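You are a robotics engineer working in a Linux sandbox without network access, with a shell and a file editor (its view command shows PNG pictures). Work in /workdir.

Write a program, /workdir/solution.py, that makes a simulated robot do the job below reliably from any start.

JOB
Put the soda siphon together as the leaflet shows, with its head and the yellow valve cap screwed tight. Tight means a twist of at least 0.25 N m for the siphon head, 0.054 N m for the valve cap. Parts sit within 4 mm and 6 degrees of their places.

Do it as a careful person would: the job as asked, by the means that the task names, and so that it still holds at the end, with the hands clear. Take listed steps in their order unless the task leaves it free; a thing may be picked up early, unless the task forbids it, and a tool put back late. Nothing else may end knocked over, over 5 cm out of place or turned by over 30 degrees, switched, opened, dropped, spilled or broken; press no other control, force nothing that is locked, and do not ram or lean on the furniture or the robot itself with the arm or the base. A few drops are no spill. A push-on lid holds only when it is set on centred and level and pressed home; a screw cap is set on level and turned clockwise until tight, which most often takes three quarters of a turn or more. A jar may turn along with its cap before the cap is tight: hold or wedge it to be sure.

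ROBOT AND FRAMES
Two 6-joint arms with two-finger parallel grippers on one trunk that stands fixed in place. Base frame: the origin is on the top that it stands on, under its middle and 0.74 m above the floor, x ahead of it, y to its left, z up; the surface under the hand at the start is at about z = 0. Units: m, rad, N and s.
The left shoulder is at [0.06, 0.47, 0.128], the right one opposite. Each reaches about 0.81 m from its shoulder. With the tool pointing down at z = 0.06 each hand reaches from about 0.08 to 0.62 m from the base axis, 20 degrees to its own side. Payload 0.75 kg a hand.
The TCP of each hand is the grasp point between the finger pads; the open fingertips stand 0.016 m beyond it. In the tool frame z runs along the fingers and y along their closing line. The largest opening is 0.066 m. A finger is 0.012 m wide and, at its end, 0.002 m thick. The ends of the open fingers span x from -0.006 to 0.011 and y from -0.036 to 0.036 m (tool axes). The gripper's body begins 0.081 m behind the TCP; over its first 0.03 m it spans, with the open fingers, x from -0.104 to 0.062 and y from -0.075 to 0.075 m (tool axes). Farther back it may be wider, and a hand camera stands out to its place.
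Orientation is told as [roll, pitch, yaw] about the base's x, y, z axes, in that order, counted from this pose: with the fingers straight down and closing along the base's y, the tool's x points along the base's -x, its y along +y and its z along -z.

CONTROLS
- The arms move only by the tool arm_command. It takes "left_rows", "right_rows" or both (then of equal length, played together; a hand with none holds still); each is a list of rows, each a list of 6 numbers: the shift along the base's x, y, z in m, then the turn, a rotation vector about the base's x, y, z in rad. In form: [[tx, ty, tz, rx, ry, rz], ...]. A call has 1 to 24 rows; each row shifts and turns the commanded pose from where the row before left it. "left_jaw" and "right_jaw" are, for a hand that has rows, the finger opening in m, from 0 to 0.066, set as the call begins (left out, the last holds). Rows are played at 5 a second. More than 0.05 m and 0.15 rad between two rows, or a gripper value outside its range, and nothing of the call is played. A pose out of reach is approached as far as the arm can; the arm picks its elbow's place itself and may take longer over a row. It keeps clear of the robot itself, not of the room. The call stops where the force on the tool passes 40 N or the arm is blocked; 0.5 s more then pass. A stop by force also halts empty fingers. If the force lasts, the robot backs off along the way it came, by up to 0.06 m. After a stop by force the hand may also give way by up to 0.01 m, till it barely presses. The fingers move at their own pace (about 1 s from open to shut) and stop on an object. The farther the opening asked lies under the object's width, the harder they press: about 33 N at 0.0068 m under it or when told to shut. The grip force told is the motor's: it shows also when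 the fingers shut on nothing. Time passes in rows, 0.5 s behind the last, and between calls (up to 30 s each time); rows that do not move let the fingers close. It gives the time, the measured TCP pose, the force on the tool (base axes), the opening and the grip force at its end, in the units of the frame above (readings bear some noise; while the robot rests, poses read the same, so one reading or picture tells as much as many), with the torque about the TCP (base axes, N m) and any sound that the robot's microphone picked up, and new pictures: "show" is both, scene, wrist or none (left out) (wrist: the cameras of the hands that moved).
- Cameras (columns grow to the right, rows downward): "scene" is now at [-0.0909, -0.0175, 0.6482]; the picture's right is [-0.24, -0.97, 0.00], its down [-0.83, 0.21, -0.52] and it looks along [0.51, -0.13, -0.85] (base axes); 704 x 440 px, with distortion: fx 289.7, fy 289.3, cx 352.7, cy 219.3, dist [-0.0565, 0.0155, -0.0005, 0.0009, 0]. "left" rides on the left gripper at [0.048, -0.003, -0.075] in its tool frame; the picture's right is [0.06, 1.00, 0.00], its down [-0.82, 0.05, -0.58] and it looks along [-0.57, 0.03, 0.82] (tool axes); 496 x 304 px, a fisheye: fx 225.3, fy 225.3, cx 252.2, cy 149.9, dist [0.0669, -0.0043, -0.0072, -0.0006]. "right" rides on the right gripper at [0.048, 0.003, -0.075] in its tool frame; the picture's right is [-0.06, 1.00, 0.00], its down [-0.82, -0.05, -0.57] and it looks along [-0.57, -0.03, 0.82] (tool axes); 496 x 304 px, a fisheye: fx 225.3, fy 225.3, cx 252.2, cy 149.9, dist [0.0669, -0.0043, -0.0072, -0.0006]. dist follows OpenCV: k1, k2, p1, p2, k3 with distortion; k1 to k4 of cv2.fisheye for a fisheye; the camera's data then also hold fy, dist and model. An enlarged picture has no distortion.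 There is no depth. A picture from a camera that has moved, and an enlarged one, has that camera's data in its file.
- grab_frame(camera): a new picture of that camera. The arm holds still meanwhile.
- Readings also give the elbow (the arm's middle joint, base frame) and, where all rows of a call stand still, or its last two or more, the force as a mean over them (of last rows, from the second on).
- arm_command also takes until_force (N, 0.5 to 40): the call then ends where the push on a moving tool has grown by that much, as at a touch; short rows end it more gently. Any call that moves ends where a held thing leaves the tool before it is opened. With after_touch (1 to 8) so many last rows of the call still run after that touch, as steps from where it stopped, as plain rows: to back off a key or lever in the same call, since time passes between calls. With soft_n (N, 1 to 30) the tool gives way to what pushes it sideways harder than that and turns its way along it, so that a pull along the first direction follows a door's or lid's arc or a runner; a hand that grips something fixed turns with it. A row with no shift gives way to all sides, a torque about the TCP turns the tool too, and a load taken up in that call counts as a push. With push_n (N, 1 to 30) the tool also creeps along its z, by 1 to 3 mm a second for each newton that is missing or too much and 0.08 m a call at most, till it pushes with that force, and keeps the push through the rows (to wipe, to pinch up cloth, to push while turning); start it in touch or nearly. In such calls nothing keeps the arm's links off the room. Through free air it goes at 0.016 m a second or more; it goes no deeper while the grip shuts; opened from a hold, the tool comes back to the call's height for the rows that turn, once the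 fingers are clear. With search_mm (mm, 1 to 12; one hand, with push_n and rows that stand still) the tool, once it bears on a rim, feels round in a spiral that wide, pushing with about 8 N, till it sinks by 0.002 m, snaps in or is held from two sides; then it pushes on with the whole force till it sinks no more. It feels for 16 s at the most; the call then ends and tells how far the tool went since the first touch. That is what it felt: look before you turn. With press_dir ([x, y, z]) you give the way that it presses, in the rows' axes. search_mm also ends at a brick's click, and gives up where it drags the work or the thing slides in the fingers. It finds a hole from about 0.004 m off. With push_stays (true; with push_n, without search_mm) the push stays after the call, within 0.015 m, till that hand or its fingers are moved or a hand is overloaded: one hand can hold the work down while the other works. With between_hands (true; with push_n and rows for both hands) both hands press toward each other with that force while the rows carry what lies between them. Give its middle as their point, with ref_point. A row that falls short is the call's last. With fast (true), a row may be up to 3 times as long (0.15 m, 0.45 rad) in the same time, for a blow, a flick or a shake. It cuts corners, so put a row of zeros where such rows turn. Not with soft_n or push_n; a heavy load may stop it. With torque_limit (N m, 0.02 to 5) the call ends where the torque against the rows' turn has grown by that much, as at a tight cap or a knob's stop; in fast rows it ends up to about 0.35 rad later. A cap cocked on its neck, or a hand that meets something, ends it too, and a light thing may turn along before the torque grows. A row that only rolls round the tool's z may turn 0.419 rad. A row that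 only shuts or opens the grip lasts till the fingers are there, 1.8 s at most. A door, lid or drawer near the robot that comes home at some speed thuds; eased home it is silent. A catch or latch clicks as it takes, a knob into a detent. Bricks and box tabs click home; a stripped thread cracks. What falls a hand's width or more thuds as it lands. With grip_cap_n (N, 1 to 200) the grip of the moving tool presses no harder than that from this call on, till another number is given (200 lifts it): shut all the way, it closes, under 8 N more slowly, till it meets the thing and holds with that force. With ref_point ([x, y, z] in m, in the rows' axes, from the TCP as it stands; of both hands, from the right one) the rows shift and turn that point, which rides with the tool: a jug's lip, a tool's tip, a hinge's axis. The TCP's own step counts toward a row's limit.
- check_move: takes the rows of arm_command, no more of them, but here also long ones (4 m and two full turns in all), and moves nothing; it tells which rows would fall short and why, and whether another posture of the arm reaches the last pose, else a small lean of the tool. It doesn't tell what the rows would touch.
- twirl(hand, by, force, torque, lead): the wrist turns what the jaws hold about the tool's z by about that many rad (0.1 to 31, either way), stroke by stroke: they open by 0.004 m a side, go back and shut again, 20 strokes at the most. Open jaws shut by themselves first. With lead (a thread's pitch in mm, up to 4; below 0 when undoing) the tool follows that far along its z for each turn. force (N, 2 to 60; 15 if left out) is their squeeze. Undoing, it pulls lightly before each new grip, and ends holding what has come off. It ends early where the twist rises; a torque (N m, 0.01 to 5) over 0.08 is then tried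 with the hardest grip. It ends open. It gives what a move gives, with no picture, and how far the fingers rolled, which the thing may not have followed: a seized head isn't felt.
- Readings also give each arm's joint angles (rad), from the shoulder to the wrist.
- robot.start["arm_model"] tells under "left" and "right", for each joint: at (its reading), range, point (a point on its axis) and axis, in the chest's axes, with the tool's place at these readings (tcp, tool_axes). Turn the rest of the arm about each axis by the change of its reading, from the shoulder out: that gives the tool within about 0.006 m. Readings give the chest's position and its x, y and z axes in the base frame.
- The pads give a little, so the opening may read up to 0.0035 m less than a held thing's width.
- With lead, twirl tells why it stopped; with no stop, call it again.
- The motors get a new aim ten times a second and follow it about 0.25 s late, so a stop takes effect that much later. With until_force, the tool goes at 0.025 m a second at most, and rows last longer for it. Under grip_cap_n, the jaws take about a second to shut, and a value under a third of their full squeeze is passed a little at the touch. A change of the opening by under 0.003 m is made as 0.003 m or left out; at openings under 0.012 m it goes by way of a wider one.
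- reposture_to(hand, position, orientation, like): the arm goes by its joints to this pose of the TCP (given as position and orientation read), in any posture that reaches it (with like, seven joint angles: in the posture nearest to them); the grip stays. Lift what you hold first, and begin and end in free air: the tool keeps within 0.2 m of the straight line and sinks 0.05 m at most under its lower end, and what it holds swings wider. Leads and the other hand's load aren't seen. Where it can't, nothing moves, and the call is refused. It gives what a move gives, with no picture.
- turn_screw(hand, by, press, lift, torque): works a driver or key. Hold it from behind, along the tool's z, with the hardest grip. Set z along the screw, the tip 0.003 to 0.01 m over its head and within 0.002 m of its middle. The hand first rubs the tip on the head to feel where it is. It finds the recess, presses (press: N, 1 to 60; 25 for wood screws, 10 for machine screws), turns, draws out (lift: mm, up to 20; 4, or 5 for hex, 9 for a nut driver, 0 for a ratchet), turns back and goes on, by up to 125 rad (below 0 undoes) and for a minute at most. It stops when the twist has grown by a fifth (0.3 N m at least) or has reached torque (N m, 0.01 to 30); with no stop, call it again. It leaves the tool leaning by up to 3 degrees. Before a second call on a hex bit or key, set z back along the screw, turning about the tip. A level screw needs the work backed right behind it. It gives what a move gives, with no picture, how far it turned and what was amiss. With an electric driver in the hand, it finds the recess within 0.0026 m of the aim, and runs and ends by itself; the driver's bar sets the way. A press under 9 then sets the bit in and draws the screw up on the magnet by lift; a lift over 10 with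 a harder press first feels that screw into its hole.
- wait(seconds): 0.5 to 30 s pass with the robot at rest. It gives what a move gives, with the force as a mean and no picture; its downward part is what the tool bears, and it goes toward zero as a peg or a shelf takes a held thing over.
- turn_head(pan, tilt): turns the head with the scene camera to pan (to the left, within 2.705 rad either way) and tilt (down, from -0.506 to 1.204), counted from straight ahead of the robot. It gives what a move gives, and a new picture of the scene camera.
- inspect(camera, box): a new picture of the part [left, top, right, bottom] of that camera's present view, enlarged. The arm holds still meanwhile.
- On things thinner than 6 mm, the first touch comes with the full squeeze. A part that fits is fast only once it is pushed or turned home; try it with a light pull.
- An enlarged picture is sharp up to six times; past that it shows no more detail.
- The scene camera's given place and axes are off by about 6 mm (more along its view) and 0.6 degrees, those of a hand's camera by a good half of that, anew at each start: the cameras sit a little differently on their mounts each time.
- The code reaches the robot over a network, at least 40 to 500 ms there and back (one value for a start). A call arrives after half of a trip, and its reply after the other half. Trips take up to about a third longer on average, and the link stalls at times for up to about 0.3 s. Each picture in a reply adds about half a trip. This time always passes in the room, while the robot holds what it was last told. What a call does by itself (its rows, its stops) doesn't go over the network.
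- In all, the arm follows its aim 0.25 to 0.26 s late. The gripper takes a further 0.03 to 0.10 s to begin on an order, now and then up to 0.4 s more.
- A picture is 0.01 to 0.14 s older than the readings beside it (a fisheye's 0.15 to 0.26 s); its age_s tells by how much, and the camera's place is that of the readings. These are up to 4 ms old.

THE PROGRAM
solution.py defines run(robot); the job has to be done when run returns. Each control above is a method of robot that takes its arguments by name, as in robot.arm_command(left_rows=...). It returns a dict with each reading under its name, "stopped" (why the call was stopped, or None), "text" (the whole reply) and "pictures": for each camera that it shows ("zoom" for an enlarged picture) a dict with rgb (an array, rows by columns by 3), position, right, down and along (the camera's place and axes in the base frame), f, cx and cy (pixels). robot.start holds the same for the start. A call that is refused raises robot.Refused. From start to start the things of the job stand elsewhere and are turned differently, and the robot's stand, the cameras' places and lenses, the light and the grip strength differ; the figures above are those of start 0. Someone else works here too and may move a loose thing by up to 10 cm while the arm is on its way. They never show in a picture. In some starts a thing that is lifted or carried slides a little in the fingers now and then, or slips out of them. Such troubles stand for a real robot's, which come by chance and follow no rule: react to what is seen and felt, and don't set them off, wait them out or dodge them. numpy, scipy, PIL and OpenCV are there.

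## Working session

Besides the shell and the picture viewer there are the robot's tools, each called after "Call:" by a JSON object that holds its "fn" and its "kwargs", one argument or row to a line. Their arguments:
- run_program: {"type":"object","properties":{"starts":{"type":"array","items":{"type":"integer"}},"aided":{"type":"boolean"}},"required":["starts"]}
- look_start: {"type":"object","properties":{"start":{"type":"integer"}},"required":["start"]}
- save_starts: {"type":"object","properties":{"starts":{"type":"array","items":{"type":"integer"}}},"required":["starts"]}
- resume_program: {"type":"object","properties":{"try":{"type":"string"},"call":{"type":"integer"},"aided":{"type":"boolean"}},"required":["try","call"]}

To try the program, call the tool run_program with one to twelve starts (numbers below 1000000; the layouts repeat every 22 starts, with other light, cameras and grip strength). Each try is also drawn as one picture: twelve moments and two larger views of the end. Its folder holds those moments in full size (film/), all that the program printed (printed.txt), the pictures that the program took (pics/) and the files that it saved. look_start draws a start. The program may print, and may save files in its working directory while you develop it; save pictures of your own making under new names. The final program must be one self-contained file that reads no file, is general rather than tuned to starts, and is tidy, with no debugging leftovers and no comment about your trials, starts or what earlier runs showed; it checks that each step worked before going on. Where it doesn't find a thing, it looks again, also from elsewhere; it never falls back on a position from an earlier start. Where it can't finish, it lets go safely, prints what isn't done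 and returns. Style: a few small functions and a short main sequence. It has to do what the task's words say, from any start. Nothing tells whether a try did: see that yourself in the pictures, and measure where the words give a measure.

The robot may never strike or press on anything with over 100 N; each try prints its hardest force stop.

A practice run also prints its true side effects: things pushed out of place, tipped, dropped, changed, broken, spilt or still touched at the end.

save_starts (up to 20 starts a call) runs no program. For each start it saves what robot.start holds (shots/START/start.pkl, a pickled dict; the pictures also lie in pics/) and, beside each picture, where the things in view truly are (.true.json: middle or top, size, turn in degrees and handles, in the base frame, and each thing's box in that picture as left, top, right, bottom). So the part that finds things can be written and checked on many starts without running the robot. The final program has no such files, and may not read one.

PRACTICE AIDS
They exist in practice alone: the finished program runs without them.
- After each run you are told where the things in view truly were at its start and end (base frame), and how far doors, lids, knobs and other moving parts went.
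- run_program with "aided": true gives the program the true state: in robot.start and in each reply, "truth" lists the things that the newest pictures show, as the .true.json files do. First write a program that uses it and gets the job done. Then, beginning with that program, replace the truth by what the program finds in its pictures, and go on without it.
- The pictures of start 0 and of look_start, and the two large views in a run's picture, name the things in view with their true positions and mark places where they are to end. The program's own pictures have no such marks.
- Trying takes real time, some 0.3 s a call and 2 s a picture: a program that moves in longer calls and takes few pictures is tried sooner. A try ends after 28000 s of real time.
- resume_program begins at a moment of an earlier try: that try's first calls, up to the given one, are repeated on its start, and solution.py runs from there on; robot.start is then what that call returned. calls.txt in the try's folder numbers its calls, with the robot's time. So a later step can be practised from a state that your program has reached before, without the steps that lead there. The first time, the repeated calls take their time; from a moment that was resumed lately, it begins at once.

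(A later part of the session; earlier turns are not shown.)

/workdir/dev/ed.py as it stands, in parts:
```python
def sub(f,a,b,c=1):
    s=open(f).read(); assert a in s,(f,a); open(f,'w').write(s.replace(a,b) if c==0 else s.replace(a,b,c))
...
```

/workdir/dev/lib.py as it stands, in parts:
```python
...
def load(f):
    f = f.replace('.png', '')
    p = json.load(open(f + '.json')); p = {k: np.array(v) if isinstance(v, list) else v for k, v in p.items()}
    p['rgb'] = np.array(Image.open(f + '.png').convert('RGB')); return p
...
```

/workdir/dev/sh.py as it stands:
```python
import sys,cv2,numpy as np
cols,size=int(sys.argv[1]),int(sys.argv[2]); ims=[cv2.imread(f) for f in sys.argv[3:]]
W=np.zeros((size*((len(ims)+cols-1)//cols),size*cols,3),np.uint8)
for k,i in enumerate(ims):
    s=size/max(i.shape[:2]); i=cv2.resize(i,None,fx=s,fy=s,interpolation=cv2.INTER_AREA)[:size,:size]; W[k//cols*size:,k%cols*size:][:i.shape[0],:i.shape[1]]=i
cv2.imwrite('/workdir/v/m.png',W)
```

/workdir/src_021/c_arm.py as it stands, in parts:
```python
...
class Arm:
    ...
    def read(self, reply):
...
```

```bash
cd /workdir; cat src/e_job.py src/t1.py src/debug.py; cat dev/ed.py
```

```text
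# ---------------------------------------------------------------- the steps of the job

def grip_pose(part, spin, tilt):
    """The tool's pose in the part's frame."""
    axes = tool_axes(spin, tilt)
    return Pose(axes, part.hold*Z - axes @ part.pad)


def backed(pose, distance):
    return pose.moved(distance*(0.2*Z - pose.z))


def seat_of(part, below):
    """Where a part's origin belongs, on the axis of a thing below it."""
    return below.pose((part.seat - below.level)*Z)


def rise(part):
    return part.pose.p[2] - part.seat


def placing(cell, arm, part, below, grip, obstacles):
    """The best way round to hold a part over its seat: its cost, and the part's pose on the seat."""
    options = []
    for seat in (Pose(rotation(spin*Z), seat_of(part, below)) for spin in SPINS):
        cost = sum(cell.awkward(arm, seat.moved(lift*Z) @ grip, obstacles) for lift in (0.01, part.entry + 0.015))
        options.append((cost + 2*abs(arm.solve(seat @ grip)[5] + STROKE)*bool(part.pitch), seat))
    return min(options, key=lambda option: option[0])


def choose_grip(cell, arms, part, below=None):
    """The arm and the grip that suit best both for taking a part and for setting it on its seat."""
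    options = []
    for arm, (rank, tilt) in product(arms, enumerate(part.tilts)):
        obstacles = cell.obstacles(arm, [part], below is None)
        later = placing(cell, arm, part, below, grip_pose(part, 0, tilt), obstacles)[0] if below else 0
        for spin in SPINS:
            grip, askew = grip_pose(part, spin, tilt), 0 if part.shape.round else 32*np.sin(spin)**2
            pose = part.pose @ grip
            cost = sum(cell.awkward(arm, p, obstacles) for p in (pose, backed(pose, 0.06), pose.moved(0.03*Z)))
            options.append((cost + later + askew + 0.1*rank, arm, grip))
    return min(options, key=lambda option: option[0])[1:]


def look_at(cell, arm, part, doubt):
    points = part.pose(np.outer([part.hold, part.shape.height - 0.015], Z))
    if not cell.observe([arm.camera], [part], points, min(part.shape.radius + 0.014, 0.033), doubt):
        if doubt == WIDE:
            raise Setback(f'the {part.name} is not where it was seen')
        look_at(cell, arm, part, WIDE)


def grasp(cell, arm, part, grip):
    """Closes in on a part under the hand's camera and takes hold of it."""
    arm.jaws(min(OPEN, part.width + 0.026))
    cell.travel(arm, backed(part.pose @ grip, 0.065 if part.pose.p[2] < 0.25 else 0.028))
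    for back, doubt in ((0.025, WIDE), (0., FAIR), (0., CLOSE)):
        look_at(cell, arm, part, doubt)
        (arm.move if back else arm.glide)(backed(part.pose @ grip, back))
    clamp(arm, part)


def clamp(arm, part):
    arm.jaws(0., grip_cap_n=part.force)
    if abs(arm.width + 0.0015 - part.width) > 0.005:
        raise Setback(f'the fingers missed the {part.name}')


def let_go(arm, part, distance):
    arm.jaws(min(OPEN, part.width + 0.018))
    arm.load = None
    arm.move(backed(arm.pose, distance))


def fetch(cell, arms, part, below):
    """Lifts a part from where it stands; gives the arm that has it."""
    if part.parent in arms:
        return part.parent
    arm, grip = choose_grip(cell, arms, part, below)
    cell.park(cell.other(arm))
    grasp(cell, arm, part, grip)
    part.attach(arm)
    if part.name == 'sealing ring':
        part.squash = np.eye(3) - (1 - (arm.width + 0.0004)/0.035)*np.outer(part.local.R[1], part.local.R[1])
    depth = max(0, part.sunk - part.shape.corners[:, 1].min())
    arm.load, part.sunk = part, -1.
    if arm.glide(arm.pose.moved((depth + 0.008)*Z), step=5*MM, give=0.015) > 0.005:
        raise Setback(f'the {part.name} does not come up')
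    look_at(cell, arm, part, FAIR)
    return arm


def watch(cell, arm, hand, tilt):
    """Sets an arm's camera to look at the bottle's neck from the side, clear of the other hand at that pose."""
    other = cell.other(arm)
    obstacles = np.vstack([cell.obstacles(arm), other.balls(other.solve(hand))])
    poses = [Pose(tool_axes(spin, tilt), cell.bottle.pose.p + 0.28*Z) for spin in SPINS]
    poses = [pose.moved(-0.12*unit(pose.z*[1, 1, 0])) for pose in poses]
    arm.jaws(OPEN)
    cell.travel(arm, min(poses, key=lambda pose: cell.awkward(arm, pose, obstacles) + 0.3*abs(pose.z @ hand.z - 0.5)))
    if not cell.observe([arm.camera], [cell.bottle], cell.bottle.pose([0.2*Z]), 0.05, WIDE):
        raise Setback('the bottle is not where it was seen')


def line_up(cell, arm, part, below, lift, doubt):
    """Looks from all sides; gives the tool's pose, and the point to steer, for the part at lift over its seat."""
    cameras, things = [arm.camera, cell.other(arm).camera, cell.scene], [*dict.fromkeys([cell.bottle, below, part])]
    mouth = seat_of(part, below) + max(part.entry + part.shape.corners[:, 1].min(), 0)*Z
    seen = cell.observe(cameras, things, [mouth - 0.015*Z, mouth + 0.025*Z], 0.035, doubt)
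    together = any((view, part) in seen and thing is not part for view, thing in seen)
    if not together and rise(part) > part.entry:
        if doubt == WIDE:
            raise Setback(f'no camera shows the {part.name} over the {below.name}')
        return line_up(cell, arm, part, below, lift, WIDE)
    goal = part.upright(seat_of(part, below if part.entry - lift < 0.03 else cell.bottle) + lift*Z)
    return goal @ part.local.inv(), part.local(-min(part.entry, lift)*Z)


def set_on(cell, arm, part, below):
    """Carries the held part to the bottle and lowers it into its place, watched by the other hand's camera."""
    grip = part.local.inv()
    seat = placing(cell, arm, part, below, grip, cell.obstacles(arm, [part], False))[1]
    watch(cell, cell.other(arm), seat @ grip, -1.9 if part.pitch else 0.7)
    cell.travel(arm, seat.moved((part.entry + (0.016 if part.pitch else 0.03))*Z) @ grip)
    look_at(cell, arm, part, FAIR)
    arm.move(line_up(cell, arm, part, below, part.entry + 0.012, WIDE)[0])
    arm.glide(*line_up(cell, arm, part, below, part.entry + 0.006, FAIR))
    for lift in part.lifts:
        step = (3 if part.entry - lift < 0.02 or part.pitch else 6)*MM
        arm.glide(*line_up(cell, arm, part, below, lift, CLOSE), step=step, give=3*MM + step)
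    line_up(cell, arm, part, below, lift, CLOSE)
    if rise(part) > lift + (0.007 if part.pitch else 0.0025):
        raise Setback(f'the {part.name} does not go down into its place')


def seated(cell, part, below):
    """Looks whether a part on the bottle sits in its place."""
    cameras = [cell.left.camera, cell.right.camera, cell.scene]
    seen = cell.observe(cameras, [*dict.fromkeys([cell.bottle, below, part])], part.pose([0*Z]), 0.04, WIDE)
    error = part.pose - part.upright(seat_of(part, cell.bottle))
    say('seated', error[:3]*1e3, error[3:])
    return any(thing is part for _, thing in seen) and norm(error[:3]*[1, 1, 1.4]) < 0.0036 and norm(error[3:]) < 0.08


def check_seat(cell, part, below):
    """Makes sure that a part sits in its place, if need be with a second look from the side."""
    if not seated(cell, part, below):
        back_off(cell)
        watch(cell, cell.left, cell.right.pose, -1.9)
        if not seated(cell, part, below):
            raise Setback(f'the {part.name} does not sit in its place')
    part.pose, part.level, part.fitted = part.upright([*part.pose.p[:2], part.seat]), part.seat, True
    part.attach(cell.bottle)


def stack(cell, part, below):
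    arm = fetch(cell, cell.arms, part, below)
    set_on(cell, arm, part, below)
    part.pose, part.squash = part.upright(seat_of(part, below)), np.eye(3)
    part.attach(cell.bottle)
    let_go(arm, part, 0.04)


def hold_bottle(cell):
    grasp(cell, cell.left, cell.bottle, choose_grip(cell, [cell.left], cell.bottle)[1])


def make_room(cell):
    """Carries the bottle to the nearest free place where the right hand can work on its top."""
    bottle, arm = cell.bottle, cell.left
    places = bottle.pose.p + np.array([*product(*[np.arange(-0.2, 0.2, 0.005)]*2, [0])])
    reach, way = norm((places - cell.right.shoulder)[:, :2]), norm(places - bottle.pose.p)
    if norm((bottle.pose.p - cell.right.shoulder)[:2]) > 0.435:
        cell.park(cell.right)
        loose = np.vstack([ROBOT, LEAFLET, *cell.balls_of_things([t for t in cell.things if t is bottle or t.parent])])
        free = gaps(np.c_[places + 0.03*Z, 0*way + 0.046], loose) > 0.03
        shift = places[np.argmin(way + (reach > 0.425) + (places[:, 0] < 0.125) + 3*~free)] - bottle.pose.p
        hold_bottle(cell)
        start = arm.pose
        arm.glide(start.moved(0.01*Z), give=0.03)
        arm.glide(start.moved(0.01*Z + shift), step=5*MM, give=0.03)
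        arm.glide(start.moved(shift - 0.001*Z))
        cell.shift_bottle(shift)
        let_go(arm, bottle, 0.06)


STROKE = 2.8


def wind_back(arm, part):
    """Lets go of a threaded part, turns the hand back as far as it can, over a lever if there is one, and grips anew."""
    start = arm.pose.moved((part.pose.p + part.hold*Z - arm.pose(part.pad))*Z)
    angles = np.linspace(arm.q[5] + STROKE, 1, 50)
    angle = next(a for a in angles if part.shape.round or abs(part.pose.R[:, 0] @ start.R @ rotation(-a*Z) @ Y) < 0.5)
    goal = start @ Pose(rotation(-angle*Z))
    arm.jaws(min(OPEN, part.width + 0.018))
    if not part.shape.round:
        arm.move(start.moved(0.052*Z), 0.012)
    arm.roll(-angle, 0.125)
    if not part.shape.round:
        arm.move(goal.moved(0.008*Z), 0.012)
    arm.glide(goal)
    clamp(arm, part)


def twist(arm):
    return arm.reply[arm.side + '_wrist_torque'][2]


def pull_tight(arm, part):
    """Goes on turning in small steps; gives whether the twist came up to the part's torque."""
    twists = [0, 0]
    while len(twists) < 26 and arm.aim[5] < STROKE + 0.15 and min(twists[-2:]) < part.torque:
        arm.drive([arm.aim + np.r_[np.zeros(5), 0.006 + 0.04*part.torque]]*2)
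        twists.append(twist(arm))
    say(f'pull q6 {arm.q[5]:.3f}', twists)
    return min(twists[-2:]) >= part.torque


def stroke(arm, part):
    """Turns a threaded part as far as the wrist goes; gives whether it got tight."""
    while (angle := min(STROKE - arm.aim[5], 1.9)) > 0.01:
        free = arm.roll(angle, 0.08, part.pitch*angle/(2*np.pi), torque_limit=0.02 + 0.3*part.torque)
        say(f'roll q6 {arm.q[5]:.3f} lag {arm.aim[5]-arm.q[5]:.3f} T {twist(arm)}', free)
        if (not free or twist(arm) > 0.1 + 0.3*part.torque) and pull_tight(arm, part):
            return True
    return False


def tighten(cell, arm, part, below):
    for _ in range(10):
        angle, height = arm.q[5], rise(part)
        part.attach(arm)
        tight = stroke(arm, part)
        part.follow()
        height = 0 if tight else max(height - part.pitch*(arm.q[5] - angle)/(2*np.pi), 0)
        cell.shift_bottle((part.pose.p - seat_of(part, below))*[1, 1, 0])
        part.pose = part.upright(seat_of(part, below) + height*Z)
        part.attach(cell.bottle)
        tell(cell, part)
        if tight:
            return
        wind_back(arm, part)
    raise Setback(f'the {part.name} does not get tight')


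def screw(cell, part, below):
    arm = cell.right
    if part.parent is cell.bottle:
        cell.park(cell.left)
        grasp(cell, arm, part, choose_grip(cell, [arm], part)[1])
    else:
        fetch(cell, [arm], part, below)
        make_room(cell)
        set_on(cell, arm, part, below)
        arm.load = None
        part.attach(cell.bottle)
    hold_bottle(cell)
    checkpoint(cell, 'held')
    tighten(cell, arm, part, below)
    let_go(arm, part, 0.02 if part.shape.round else 0.045)
    let_go(cell.left, cell.bottle, 0.07)


def back_off(cell):
    """Gets both hands clear of everything; a part that is carried stays in the hand."""
    for arm in cell.right, cell.left:
        if arm.load and abs(arm.width + 0.0015 - arm.load.width) > 0.005:
            arm.load.attach(None)
            arm.load = None
        if arm.load:
            arm.glide(arm.pose.moved(np.clip(0.26 + arm.load.entry/2 - arm.load.pose.p[2], 0, arm.load.entry + 0.01)*Z), step=6*MM)
        elif gaps(np.r_[arm.pose.p, 0][None], cell.obstacles(arm))[0] < 0.02:
            arm.jaws(OPEN)
            arm.move(backed(arm.pose, 0.04))
    for arm in cell.arms:
        cell.park(arm)
        arm.offset = np.zeros(6)


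def survey(cell, part):
    """Finds the bottle and the loose parts; the bottle and that part are also looked for with the hands' cameras."""
    for thing in sorted(cell.things, key=lambda thing: -thing.level - thing.shape.height):
        if thing.parent in cell.arms or thing.parent and thing is not part:
            thing.follow()
        elif not (thing.pose and cell.observe([cell.scene], [thing], thing.pose([thing.mark[0]*Z]), 2*thing.mark[1], WIDE)):
            if not cell.locate(cell.scene, thing) and thing in (cell.bottle, part):
                seek(cell, thing)


def seek(cell, thing):
    for arm, spin in product(cell.arms, (0, 1.5, -1.5)):
        if not arm.load:
            cell.travel(arm, Pose(tool_axes(spin, 0), [0.15, 0.55*arm.shoulder[1], 0.3]))
            found = cell.locate(arm.camera, thing)
            cell.park(arm)
            if found:
                return
    raise Setback(f'the {thing.name} is nowhere to be seen')


def get_ready(cell):
    for arm in cell.arms:
        arm.move(Pose(DOWN, arm.pose.p - 0.03*X + 0.03*np.sign(arm.shoulder[1])*Y), 0.02)
        cell.park(arm)
        arm.calibrate()


def put_down(cell, arm):
    """Sets the part in the hand on a free place of the table."""
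    part, obstacles = arm.load, cell.obstacles(arm)
    height = 0.004 - part.shape.corners[:, 1].min()
    poses = [Pose(rotation(spin*Z), [x, 0.7*arm.shoulder[1], height]) @ part.local.inv() for spin in SPINS for x in (0.1, 0.2)]
    cell.travel(arm, min(poses, key=lambda pose: cell.awkward(arm, pose, obstacles)))
    let_go(arm, part, 0.05)
    part.attach(None)


def clear_hands(cell):
    back_off(cell)
    for arm in cell.arms:
        if arm.load:
            put_down(cell, arm)
            cell.park(arm)


def attempt(action, *arguments):
    """Does something; gives whether it went through."""
    try:
        action(*arguments)
        return True
    except Setback as setback:
        say('SETBACK', setback)
        print(f'Setback: {setback}.')
        return False


def fit_part(cell, part, below, afresh):
    if afresh or not (cell.bottle.pose and part.pose):
        back_off(cell)
        survey(cell, part)
    (screw if part.pitch else stack)(cell, part, below)
    check_seat(cell, part, below)


def run(robot):
    cell = restore(robot, STATE) if STATE else Cell(robot)
    bottle, sleeve, ring, tube, head, cap = cell.things
    if not STATE:
        any(attempt(get_ready, cell) for _ in range(2))
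    for part, below in ((sleeve, bottle), (ring, sleeve), (tube, ring), (head, bottle), (cap, head))[STEPS]:
        checkpoint(cell, part.name)
        if not any(attempt(fit_part, cell, part, below, number > 0) for number in range(5)):
            print('Not fitted:', ', '.join(thing.name for thing in cell.things[1:] if not thing.fitted))
            break
    any(attempt(clear_hands, cell) for _ in range(2))


STATE, STEPS = None, slice(0, 5)
def tell(cell, part):
    R = cell.right; T = {t['name']: t for t in cell.robot.grab_frame(camera='scene').get('truth') or []}; b = T.get('siphon bottle'); T = T.get(part.name)
    say(f"q6 {R.q[5]:.3f} lag {R.aim[5]-R.q[5]:.3f} T {R.reply['right_wrist_torque'][2]} LT {R.reply['left_wrist_torque'][2]} Fz {R.reply['right_force'][2]} z {part.pose.p[2]*1e3:.1f} w {R.width}", T and (T['foot_top_z'], T['yaw'], T['tilt']) or '', b and b['yaw'])


# ================================================================ DEBUG
import pickle, time, os, traceback
np.set_printoptions(precision=2, suppress=True, linewidth=200)
CASES = []
LOG, DBG = [], dict(n=0, truth={}, t=0, f=open('log.txt', 'w', buffering=1))
NAMES = {'bottle': 'siphon bottle'}
T0 = time.time()
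def say(*a): print(f"[{DBG['n']:3d} {DBG['t']:4.0f}s {time.time()-T0:4.0f}w {time.process_time():3.0f}c]", *a, file=DBG['f'])
class Rec:
    def __init__(s, robot):
        s.robot, s.start, s.Refused = robot, robot.start, robot.Refused; s.note(robot.start)
    def note(s, r):
        for t in r.get('truth') or []: DBG['truth'][t['name']] = dict(t, n=DBG['n'])
        DBG['t'] = r.get('time', DBG['t'])
    def __getattr__(s, name):
        if name.startswith('__'): raise AttributeError(name)
        def f(**k):
            DBG['n'] += 1
            r = getattr(s.robot, name)(**k); s.note(r)
            LOG.append((name, k, {a: b for a, b in r.items() if a != 'pictures'}))
            extra = [l[:230] for l in r['text'].split('\n') if l and not l.startswith(('left_', 'right_', 'chest', 'head pan', 'time', 'truth')) and 'joints allow' not in l]
            if name not in ('inspect', 'turn_head', 'grab_frame') and (extra or r['stopped']): say('   !!', name, r['stopped'], extra)
            return r
        return f
    def __reduce__(s): return (str, ('robot',))
def tru(thing):
    t = DBG['truth'].get(NAMES.get(thing.name, thing.name))
    return t and f"true {np.array(t['centre'])*1e3} z{t['foot_top_z']} tilt {t['tilt']} yaw {t['yaw']} @{t['n']}"
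def est(thing):
    z = thing.shape.corners[:, 1]
    return f"{thing.name} est {np.round(thing.pose([0, 0, (z.min()+z.max())/2])*1e3, 1)} tilt {np.degrees(arc(Z, thing.pose.z))[:2]}"
def draw(view, body, name, text):
    im = (255*(view.rgb/255.)**0.7).astype(np.uint8)[..., ::-1].copy()
    m = view.match(body, 2)
    for p, e, c in zip(view.project(body.pose(m.points)), misfit(m), m.weights) if m.body else ():
        cv2.circle(im, tuple(int(v) for v in np.round(p*16)), 16, (0, 255, 0) if abs(e) < 1.2 and c > .2 else (255, 0, 255), -1, cv2.LINE_AA, 4)
    cv2.putText(im, text, (3, 16), 0, 0.55, (0, 255, 255), 2)
    cv2.imwrite(name, im, [cv2.IMWRITE_JPEG_QUALITY, 85])
_search = search
def search(view, body, doubt, lean):
    DBG['deep'] = DBG.get('deep', 0) + 1
    try: M = _search(view, body, doubt, lean)
    finally: DBG['deep'] -= 1
    hits, m = M.score, M if M.body else None
    name = getattr(body, 'name', 'fingers').split()[-1]
    d = norm(m.body.pose(m.points.mean(0)) - body.pose(m.points.mean(0)))*1e3 if m and len(m.points) else -1
    if m: DBG.setdefault('seen', []).append(f"{view.eye.name[0]}.{name[:3]} {hits*100:.0f}/{m and len(m.points) or 0} d{d:.1f}")
    if m: draw(view, m.body, f"o{DBG['n']:03d}_{view.eye.name}_{name}.jpg", f"{DBG['n']} {view.eye.name} {name} {hits:.2f}")
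    return M
_merge = merge
def merge(matches, match, priors):
    r = _merge(matches, match, priors)
    if len(r) == len(matches): DBG['seen'].append(f'ODDS {match.view.eye.name[0]}.{match.body.name.split()[-1]}')
    return r
def mid(thing):
    if thing.name == 'bottle': return thing.pose([0, 0, .111])*1e3
    z = thing.shape.corners[:, 1]; return thing.pose([0, 0, (z.min()+z.max())/2])*1e3
_observe = Cell.observe
def observe(self, cameras, things, *a, **k):
    DBG['seen'] = []; r = _observe(self, cameras, things, *a, **k); s = ''
    for t in things[-1:]:
        T = DBG['truth'].get(NAMES.get(t.name, t.name)); B = DBG['truth'].get('siphon bottle')
        if t is self.bottle and len(things) > 1: continue
        s += f" | {np.round(mid(t) - (self.bottle.pose.p*1e3 if self.bottle.pose else 0), 1)} tilt {np.degrees(arc(Z, t.pose.z))[:2].round(1)}"
        if T and B: s += f" true {np.array(T['centre'])*1e3 - np.array(B['centre'])*[1e3, 1e3, 0]} {T['tilt']} y{T['yaw']}"
    say('  see', ', '.join(DBG['seen']), s, *[f'off{np.degrees(a.offset).round(1)}' for a in self.arms if a.camera is cameras[0]])
    return r
Cell.observe = observe
_locate = Cell.locate
def locate(self, camera, thing):
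    DBG['seen'] = []; r = _locate(self, camera, thing); T = DBG['truth'].get(NAMES.get(thing.name, thing.name))
    say('  locate', ', '.join(DBG['seen']), r and (mid(thing).round(0), round(np.degrees(np.arctan2(thing.pose.R[1, 0], thing.pose.R[0, 0])) - 90)), T and (np.array(T['centre'])*1e3, T['yaw']))
    return r
Cell.locate = locate
_follow, _glide = Arm.follow, Arm.glide
def follow(self, path):
    start = self.pose
    try: _follow(self, path)
    finally:
        goal = self.frames(path[-1])[-1]; e = self.pose - goal
        say(f"{self.side} move by {((goal.p-start.p)*1e3).round(0)} to {(goal.p*1e3).round(0)} err {(e[:3]*1e3).round(1)} {np.degrees(e[3:]).round(1)} q {self.q} w {self.width}")
_drive = Arm.drive
def drive(self, aims):
    _drive(self, aims); DBG.setdefault('trace', []).append((self.pose, 0))
Arm.drive = drive
def glide(self, goal, point=np.zeros(3), *a, **k):
    DBG['trace'] = []; start = self.pose(point); ok = _glide(self, goal, point, *a, **k)
    e = np.array([p(point) - goal(point) for p, _ in DBG['trace']]).reshape(-1, 3)*1e3; al = unit(goal(point) - start)
    side = norm(e - np.outer(e @ al, al))
    say(f"{self.side} glide by {((goal(point)-start)*1e3).round(1)} err {((self.pose(point)-goal(point))*1e3).round(1)} {np.degrees((self.pose-goal)[3:]).round(1)} left {' '.join(f'{v:.0f}' for v in -e @ al)} side {' '.join(f'{v:.1f}' for v in side)} F {self.reply[self.side+'_force']} w {self.width}")
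    return ok
Arm.follow, Arm.glide = follow, glide
_jaws = Arm.jaws
def jaws(self, opening, **k):
    _jaws(self, opening, **k); say(self.side, 'jaws', opening, k, '->', self.width, self.reply[self.side + '_gripper_force'])
Arm.jaws = jaws
def checkpoint(cell, name):
    say('==== checkpoint', name, 'call', DBG['n'])
    P = lambda p: p and (p.R.tolist(), p.p.tolist()); N = lambda o: o and getattr(o, 'name', None) or o and o.side
    S = dict(n=DBG['n'], scene=P(cell.scene.pose), arms=[dict(offset=a.offset.tolist(), aim=a.aim.tolist(), mount=P(a.mount), load=N(a.load)) for a in cell.arms],
             things=[dict(pose=P(t.pose), local=P(t.local), parent=N(t.parent), sunk=t.sunk, squash=t.squash.tolist(), level=t.level, fitted=t.fitted) for t in cell.things])
    open(f'cp_{DBG["n"]}_{name.split()[-1]}.txt', 'w').write(repr(S))
def restore(robot, S):
    robot.start = dict(robot.wait(seconds=.5), pictures={c: robot.grab_frame(camera=c)['pictures'][c] for c in ('left', 'right')})
    cell = Cell(robot); P = lambda p: p and Pose(*p); cell.scene.pose = P(S['scene'])
    N = {None: None, 'left': cell.left, 'right': cell.right, **{t.name: t for t in cell.things}}
    for t, s in zip(cell.things, S['things']): t.pose, t.local, t.parent, t.sunk, t.squash = P(s['pose']), P(s['local']), N[s['parent']], s['sunk'], np.array(s['squash']); t.level, t.fitted = s['level'], s['fitted']
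    for a, s in zip(cell.arms, S['arms']):
        a.offset, a.aim, a.mount, a.load = np.array(s['offset']), np.array(s['aim']), P(s['mount']), N[s['load']]; a.read(robot.start)
    DBG['n'] += S['n']
    return cell
_run = run
def run(robot):
    pickle.dump(dict(robot.start), open('start.pkl', 'wb'))
    try: _run(Rec(robot))
    except Exception: say(traceback.format_exc()); print(traceback.format_exc()[-600:])
    finally:
        pickle.dump(LOG, open('log.pkl', 'wb'))
def sub(f,a,b,c=1):
    s=open(f).read(); assert a in s,(f,a); open(f,'w').write(s.replace(a,b) if c==0 else s.replace(a,b,c))
def between(f,a,b,new):
    s=open(f).read(); i=s.index(a); j=s.index(b,i) if b else len(s); open(f,'w').write(s[:i]+new+s[j:])
A,B,C,D,J,G='src/a_geom.py','src/b_vision.py','src/c_arm.py','src/d_cell.py','src/e_job.py','src/debug.py'
```

```bash
cd /workdir; python3 - <<'E'
exec(open('dev/ed.py').read())
sub(G,"and 'joints allow' not in l]","and 'joints allow' not in l and 'stops so far' not in l]")
E
grep -v "stops so far" runs/021_start24/log.txt | awk -F'[][]' '{split($2,a," "); if (a[1]>=300 && a[1]<=420) print}' | cut -c1-260
```

```text
[308  398s  522w  44c] right glide by [  0.1  -0.6 -69.4] err [-0.6  0.6  0.7] [-1.   0.2 -0.1] left 63 55 47 39 31 24 15 10 2 1 1 1 side 0.2 0.1 0.3 0.8 0.4 0.5 0.4 0.5 0.4 0.4 0.1 0.9 F [1.4, 4.1, 3.0] w 0.0167
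[312  399s  538w  50c]   see l.bot 72/141 d0.2, s.bot 81/115 d0.5, r.rin 2/183 d3.4, l.rin 94/131 d0.6, s.rin 84/148 d0.7, r.tub 32/120 d4.6, l.tub 65/119 d2.5, s.tub 46/114 d2.6, r.rin 1/199 d2.9, r.tub 43/120 d9.3, s.tub 51/107 d0.2  | [ -0.4  -1.4 184.4] ti
[319  410s  584w  50c] right glide by [  1.8  -0.5 -30.9] err [-0.4 -1.2 -0.3] [ 0.1 -0.3 -0.4] left 22 13 6 1 0 0 -0 side 0.8 1.1 1.0 1.4 1.4 0.6 1.3 F [-1.9, -3.3, -4.3] w 0.0167
[323  412s  596w  56c]   see r.bot 9/92 d2.8, l.bot 73/140 d0.4, s.bot 85/109 d0.9, r.rin 21/119 d8.4, l.rin 71/128 d1.6, s.rin 80/104 d1.0, r.tub 36/60 d8.9, l.tub 55/76 d1.5, s.tub 44/84 d0.3, r.bot 8/91 d2.7, r.rin 23/148 d9.0, r.tub 27/65 d7.2, s.tub 43/84
[324  420s  605w  56c] right jaws 0.036 {} -> 0.0364 0.1
[325  423s  607w  56c] right move by [  0. -31.  33.] to [146. -87. 290.] err [-0.3  0.3 -3.2] [-0.3  0.4  0.4] q [ 1.21 -0.37  2.01  0.41  0.67 -0.65] w 0.0364
[329  424s  614w  59c]   see l.bot 77/148 d0.7, r.bot 70/115 d11.4, s.bot 85/108 d1.0, l.rin 93/89 d0.1, r.rin 92/89 d0.3, s.rin 91/105 d0.2, l.tub 71/71 d0.6, r.tub 85/75 d0.5, s.tub 85/70 d0.5  | [ -0.6   0.3 146.6] tilt [0.8 0.2] true [  0.  -1. 147.] 0 y-9
[329  424s  614w  59c] seated [-0.48 -0.78  0.06] [ 0.01  0.   -0.  ]
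[329  424s  614w  59c] ==== checkpoint siphon head call 329
[331  437s  622w  59c] left move by [ 24. 417. -15.] to [270. 450. 270.] err [-0.   0.1 -2.1] [ 0.2  0.4 -0.1] q [-0.11 -0.4   1.83  0.02  1.79 -0.17] w 0.066
[332  439s  624w  59c] right jaws 0.066 {} -> 0.066 0.1
[334  448s  629w  60c] right move by [  -4. -179. -185.] to [ 150. -265.  104.] err [-1.4 -2.8  6.1] [-0.9 -0.6 -0.1] q [ 1.19 -0.36  2.34 -0.07  1.17  1.3 ] w 0.066
[336  449s  632w  61c]   see r.hea 70/286 d4.4  | [  -4.1 -219.9   35.5] tilt [ 0. -0.] true [  -3. -223.   36.] 0 y-101.0 off[-0.8 -0.1 -0.1  3.3  0.1  2.7]
[337  454s  635w  61c] right move by [  2.  -2. -54.] to [ 150. -267.   56.] err [-0.1  0.4 -0.9] [ 0.1 -0.1  0.1] q [ 1.17 -0.26  2.47 -0.06  0.93  1.31] w 0.066
[339  455s  637w  62c]   see r.hea 67/340 d0.6  | [  -3.4 -220.8   35.5] tilt [0. 0.] true [  -3. -223.   36.] 0 y-101.0 off[-0.8 -0.1 -0.2  3.1  0.4  2.7]
[348  464s  644w  62c] right glide by [  0.5  -0.8 -29.3] err [ 0.2 -0.3  0.5] [-0.2 -0.2 -0.1] left 26 22 19 15 11 7 3 1 0 side 0.6 0.4 0.1 0.7 0.4 0.5 0.2 0.2 0.4 F [0.3, 1.3, -0.4] w 0.066
[350  465s  646w  63c]   see r.hea 59/325 d0.7  | [  -3.1 -221.1   35.5] tilt [-0. -0.] true [  -3. -223.   36.] 0 y-101.0 off[-0.8 -0.1 -0.1  3.2  0.4  2.7]
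[350  465s  646w  63c] right glide by [ 0.5  0.  -0.3] err [-0.5 -0.   0.3] [-0.2  0.   0. ] left  side  F [1.5, 0.1, -0.6] w 0.066
[351  468s  649w  63c] right jaws 0.0 {'grip_cap_n': 200} -> 0.0493 32.7
[354  471s  652w  63c] right glide by [0. 0. 8.] err [-0.4  0.2 -0.6] [0.2 0.  0.2] left 3 1 1 side 1.8 0.5 0.5 F [-0.3, 1.0, -2.5] w 0.0493
[356  472s  655w  64c]   see r.hea 65/269 d0.1  | [  -3.5 -220.9   42.9] tilt [ 0.1 -0.1] true [  -3. -223.   43.] 0 y-101.0 off[-0.8 -0.1 -0.1  3.2  0.3  2.7]
[357  474s  657w  64c] left jaws 0.066 {} -> 0.066 0.1
[359  485s  669w  64c] left move by [ -11. -437.   12.] to [258.  13. 280.] err [-2.2  0.2  5.1] [ 0.2 -1.1  0.1] q [-0.8   0.67  1.25 -1.76  1.9  -1.36] w 0.066
[361  486s  672w  64c]   see l.bot 83/171 d2.9  | [ -0.  -0. 111.] tilt [ 0. -0.] true [  0.   0. 111.] 0 y-59.0 off[ 1.  -0.5  1.3 -1.4  1.8  5. ]
[365  505s  704w  64c] right move by [  5. 221. 258.] to [155. -47. 292.] err [ 2.3 -2.4  6.5] [ 0.1 -0.4 -0.2] q [ 1.36  0.32  0.91 -0.06  1.92 -2.89] w 0.0415
[367  506s  710w  66c]   see r.hea 11/251 d8.0, r.hea 13/264 d3.8  | [  2.7  -2.2 307.6] tilt [ 0.1 -0.4] true [  8. -16. 275.] 1 y164.0 off[-0.8 -0.1 -0.1  3.2  0.3  2.7]
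[369  509s  722w  67c]   see r.hea 22/91 d14.9, r.hea 25/101 d3.3  | [  2.8  -2.3 307.5] tilt [ 0.2 -0.4] true [  8. -16. 275.] 1 y164.0 off[-0.8 -0.1 -0.1  3.2  0.3  2.7]
[369  509s  722w  67c] SETBACK the siphon head is not where it was seen
[370  513s  729w  67c]    !! arm_command None ['heard: thud']
[370  513s  729w  67c] right jaws 0.066 {} -> 0.0656 0.0
[371  516s  732w  67c] right move by [-0. -0. 48.] to [157. -49. 347.] err [ 0.3  9.3 -6. ] [ 1.2 -0.1  0.4] q [ 1.36  0.49  0.47 -0.06  2.17 -2.9 ] w 0.0656
[373  527s  739w  67c] left move by [ 14. 434. -14.] to [270. 450. 270.] err [ 2.3 -0.3 -5.8] [0.1 1.  0.3] q [-0.11 -0.39  1.83  0.01  1.77 -0.18] w 0.066
[376  541s  748w  68c] right move by [  63. -410.  -11.] to [ 220. -450.  330.] err [-0.7  0.2 -0.6] [-0.   0.5 -0.1] q [ 0.12 -0.52  1.72 -0.04  2.05  0.07] w 0.0656
[378  542s  750w  68c]   see s.bot 81/174 d1.1  | [  0.   0. 111.] tilt [-0.  0.] true [  0.   0. 111.] 0 y-58.0
[380  544s  753w  69c]   see s.hea 1/309 d15.8  | [  2.5  -2.5 307.5] tilt [ 0.2 -0.4] true [176.  70.  23.] 102 y-55.0
[391  544s  777w  79c]   locate s.hea 19/324 d3.7, s.hea 13/341 d2.3, s.hea 14/410 d5.4, s.hea 13/339 d3.3, s.hea 13/392 d1.5, s.hea 15/347 d3.6, s.hea 7/363 d3.7 False (array([331.,  21.,  23.]), -55.0)
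[393  565s  783w  79c] left move by [-133. -191.   31.] to [150. 258. 300.] err [-0.6  0.1  1.1] [ 0.2 -0.2  0. ] q [-1.17 -0.4   1.72  0.    1.82 -1.17] w 0.066
[404  565s  799w  85c]   locate l.hea 27/20 d17.7, l.hea 19/244 d4.7, l.hea 12/17 d2.9, l.hea 10/75 d3.0, l.hea 7/332 d4.1, l.hea 5/289 d2.7 False (array([331.,  21.,  23.]), -55.0)
[406  581s  805w  85c] left move by [121. 191. -31.] to [270. 450. 270.] err [-0.1 -1.6 -0.1] [-0.4 -0.2 -0.1] q [-0.09 -0.42  1.85 -0.02  1.81 -0.09] w 0.066
[408  592s  812w  85c] left move by [-120. -190.   30.] to [150. 258. 300.] err [0.6 0.4 0.4] [ 0.6  0.1 -0.2] q [-1.17 -0.39  1.72  0.    1.82 -2.66] w 0.066
[413  592s  820w  88c]   locate l.hea 10/295 d4.4, l.hea 2/153 d19.2, l.hea 3/299 d10.1 False (array([331.,  21.,  23.]), -55.0)
[415  606s  828w  88c] left move by [119. 191. -30.] to [270. 450. 270.] err [-1.3  0.  -0.5] [-0.2  0.7  0.6] q [-0.08 -0.41  1.84 -0.01  1.82 -0.09] w 0.066
[417  613s  833w  88c] left move by [-119. -192.   30.] to [150. 258. 300.] err [ 1.6 -0.  -0.3] [ 0.1  0.2 -0.2] q [-1.16 -0.4   1.72 -0.    1.82  0.34] w 0.066
```

```bash
cd /workdir; ls runs/021_start24/ | tr '\n' ' ' | cut -c1-3000; ls runs/021_start24/pics | wc -l
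```

```text
calls.txt cp_116_ring.txt cp_14_sleeve.txt cp_194_tube.txt cp_329_head.txt film film.png log.pkl log.txt o006_left_fingers.jpg o008_left_fingers.jpg o012_right_fingers.jpg o014_right_fingers.jpg o016_scene_bottle.jpg o018_scene_tube.jpg o019_scene_tube.jpg o020_scene_tube.jpg o022_scene_head.jpg o023_scene_head.jpg o024_scene_head.jpg o026_scene_sleeve.jpg o028_scene_ring.jpg o030_scene_cap.jpg o035_left_sleeve.jpg o038_left_sleeve.jpg o052_left_sleeve.jpg o064_left_sleeve.jpg o070_right_bottle.jpg o075_left_sleeve.jpg o079_left_bottle.jpg o079_left_sleeve.jpg o079_right_bottle.jpg o079_right_sleeve.jpg o079_scene_bottle.jpg o079_scene_sleeve.jpg o084_left_bottle.jpg o084_left_sleeve.jpg o084_right_bottle.jpg o084_right_sleeve.jpg o084_scene_bottle.jpg o084_scene_sleeve.jpg o091_left_bottle.jpg o091_left_sleeve.jpg o091_right_bottle.jpg o091_right_sleeve.jpg o091_scene_bottle.jpg o091_scene_sleeve.jpg o101_left_bottle.jpg o101_left_sleeve.jpg o101_right_bottle.jpg o101_right_sleeve.jpg o101_scene_bottle.jpg o101_scene_sleeve.jpg o110_left_bottle.jpg o110_left_sleeve.jpg o110_right_bottle.jpg o110_right_sleeve.jpg o110_scene_bottle.jpg o110_scene_sleeve.jpg o116_left_bottle.jpg o116_left_sleeve.jpg o116_right_bottle.jpg o116_right_sleeve.jpg o116_scene_bottle.jpg o116_scene_sleeve.jpg o125_left_ring.jpg o128_left_ring.jpg o139_left_ring.jpg o147_left_ring.jpg o153_right_bottle.jpg o158_left_ring.jpg o162_left_bottle.jpg o162_left_ring.jpg o162_left_sleeve.jpg o162_right_bottle.jpg o162_right_ring.jpg o162_right_sleeve.jpg o162_scene_bottle.jpg o162_scene_ring.jpg o162_scene_sleeve.jpg o167_left_bottle.jpg o167_left_ring.jpg o167_left_sleeve.jpg o167_right_bottle.jpg o167_right_ring.jpg o167_right_sleeve.jpg o167_scene_bottle.jpg o167_scene_ring.jpg o167_scene_sleeve.jpg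 o178_left_bottle.jpg o178_left_ring.jpg o178_left_sleeve.jpg o178_right_bottle.jpg o178_right_ring.jpg o178_right_sleeve.jpg o178_scene_bottle.jpg o178_scene_ring.jpg o178_scene_sleeve.jpg o188_left_bottle.jpg o188_left_ring.jpg o188_left_sleeve.jpg o188_right_bottle.jpg o188_right_ring.jpg o188_right_sleeve.jpg o188_scene_bottle.jpg o188_scene_ring.jpg o194_left_bottle.jpg o194_left_ring.jpg o194_left_sleeve.jpg o194_right_bottle.jpg o194_right_ring.jpg o194_right_sleeve.jpg o194_scene_bottle.jpg o194_scene_ring.jpg o194_scene_sleeve.jpg o201_right_tube.jpg o204_right_tube.jpg o222_right_tube.jpg o234_right_tube.jpg o239_left_bottle.jpg o243_right_tube.jpg o246_left_bottle.jpg o246_left_ring.jpg o246_left_tube.jpg o246_scene_bottle.jpg o246_scene_ring.jpg o246_scene_tube.jpg o250_left_bottle.jpg o250_left_ring.jpg o250_left_tube.jpg o250_scene_bottle.jpg o250_scene_ring.jpg o250_scene_tube.jpg o264_left_bottle.jpg o264_left_ring.jpg o264_left_tube.jpg o264_scene_bottle.jpg o264_scene_ring.jpg o264_scene_tube.jpg o282_left_bottle.jpg o282_left_ring.jpg o282_left_tube.jpg o282_scene_bottle.jpg o282_scene_ring.jpg o282_scene_tube.jpg o296_left_bottle.jpg o296_left_ring.jpg o296_left_
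764
```

```bash
cd /workdir; python3 - <<'E'
import pickle
L=pickle.load(open('runs/021_start24/log.pkl','rb'))
for i in range(348,372):
    n,k,r=L[i]
    T={t['name']:t for t in r.get('truth') or []}
    h=T.get('siphon head')
    print(i+1,n,len(k.get('right_rows',[])),r.get('time'),r.get('right_position'),r.get('right_orientation'),r.get('right_grip_width'),r.get('right_gripper_force'),h and (h['centre'],h['tilt'],h['yaw']))
E
python3 dev/sh.py 3 500 runs/021_start24/o356_right_head.jpg runs/021_start24/o367_right_head.jpg runs/021_start24/o369_right_head.jpg; grep -n "" runs/021_start24/calls.txt | sed -n 362,372p | cut -c1-200
```

```text
349 wait 0 464.7 [0.1557, -0.2699, 0.0257] [-0.012, -0.04, -0.108] 0.066 0.1 ([0.152, -0.272, 0.036], 0, -101.0)
350 inspect 0 None None None None None ([0.152, -0.272, 0.036], 0, -101.0)
351 arm_command 7 468.3 [0.1559, -0.2698, 0.0257] [-0.012, -0.044, -0.103] 0.0493 32.7 ([0.152, -0.272, 0.036], 0, -101.0)
352 arm_command 1 469.1 [0.1551, -0.2714, 0.031] [-0.016, -0.04, -0.103] 0.0493 32.7 ([0.151, -0.274, 0.041], 0, -101.0)
353 arm_command 1 470.0 [0.1556, -0.27, 0.0327] [-0.011, -0.042, -0.103] 0.0493 32.7 ([0.151, -0.273, 0.043], 0, -101.0)
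354 arm_command 1 470.8 [0.1557, -0.2697, 0.0331] [-0.009, -0.044, -0.101] 0.0493 32.9 ([0.152, -0.272, 0.043], 0, -101.0)
355 wait 0 471.9 [0.1557, -0.2697, 0.0331] [-0.009, -0.044, -0.101] 0.0493 32.1 ([0.152, -0.272, 0.043], 0, -101.0)
356 inspect 0 None None None None None ([0.152, -0.272, 0.043], 0, -101.0)
357 arm_command 0 474.0 [0.1558, -0.2697, 0.0331] [-0.009, -0.044, -0.103] 0.0493 32.9 ([0.152, -0.272, 0.043], 0, -101.0)
358 arm_command 0 479.6 [0.1556, -0.2698, 0.0332] [-0.009, -0.044, -0.101] 0.0493 32.3 ([0.151, -0.272, 0.043], 0, -101.0)
359 arm_command 0 485.1 [0.1555, -0.2698, 0.0332] [-0.009, -0.044, -0.101] 0.0493 32.8 ([0.151, -0.272, 0.043], 0, -101.0)
360 wait 0 486.2 [0.1552, -0.2699, 0.0333] [-0.009, -0.044, -0.101] 0.0493 32.8 ([0.151, -0.272, 0.043], 0, -101.0)
361 inspect 0 None None None None None ([0.151, -0.272, 0.043], 0, -101.0)
362 arm_command 24 492.2 [0.161, -0.2558, 0.2929] [-0.035, -0.042, 0.133] 0.0415 32.2 ([0.158, -0.26, 0.269], 1, -71.0)
363 arm_command 24 497.7 [0.1713, -0.1364, 0.309] [-0.005, 0.047, 2.431] 0.0415 33.0 ([0.167, -0.141, 0.286], 0, 61.0)
364 arm_command 24 503.1 [0.1621, -0.051, 0.2971] [0.05, 0.014, -2.082] 0.0415 32.7 ([0.159, -0.058, 0.274], 1, 163.0)
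365 arm_command 6 505.0 [0.1622, -0.0492, 0.2973] [0.054, 0.018, -2.051] 0.0415 32.2 ([0.16, -0.056, 0.275], 1, 164.0)
366 wait 0 506.1 [0.1623, -0.0491, 0.2974] [0.054, 0.018, -2.051] 0.0415 33.0 ([0.16, -0.056, 0.275], 1, 164.0)
367 inspect 0 None None None None None ([0.16, -0.056, 0.275], 1, 164.0)
368 wait 0 509.2 [0.1624, -0.0492, 0.2973] [0.053, 0.019, -2.051] 0.0415 32.4 ([0.16, -0.056, 0.275], 1, 164.0)
369 inspect 0 None None None None None ([0.16, -0.056, 0.275], 1, 164.0)
370 arm_command 4 512.6 [0.1621, -0.0492, 0.2976] [0.053, 0.017, -2.049] 0.0656 0.0 ([0.331, 0.023, 0.023], 99, -49.0)
371 arm_command 12 515.6 [0.161, -0.0394, 0.3396] [0.039, 0.035, -2.054] 0.0656 0.1 ([0.331, 0.021, 0.023], 102, -55.0)
372 arm_command 0 521.1 [0.161, -0.0397, 0.3397] [0.04, 0.035, -2.054] 0.0656 0.1 ([0.331, 0.021, 0.023], 102, -55.0)
362:362 492.2 s arm_command
363:363 497.7 s arm_command
364:364 503.1 s arm_command
365:365 505.0 s arm_command
366:366 506.1 s wait
367:367 506.2 s inspect
368:368 509.2 s wait
369:369 509.4 s inspect
370:370 512.6 s arm_command
371:371 515.6 s arm_command
372:372 521.1 s arm_command
```

View /workdir/v/m.png

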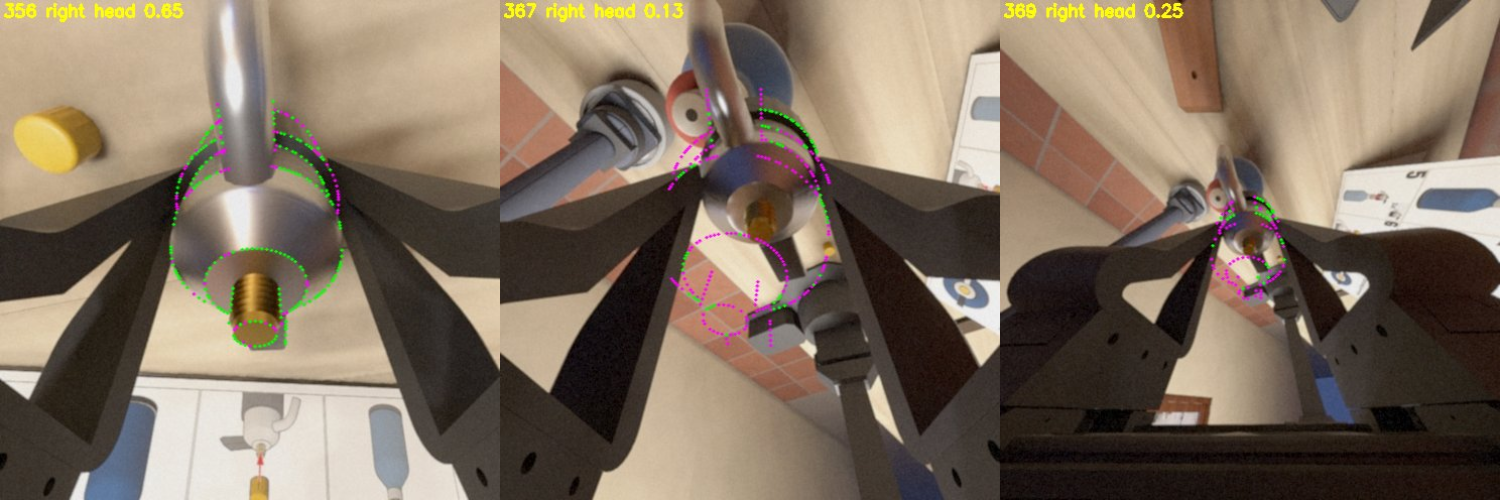

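```bash
cd /workdir; for s in 26 30; do echo == $s; grep -v "stops so far" runs/021_start$s/log.txt | grep -n -B7 -A6 "arm_command [a-z]" | cut -c1-250; done | head -90
```

```text
== 26
== 30
```

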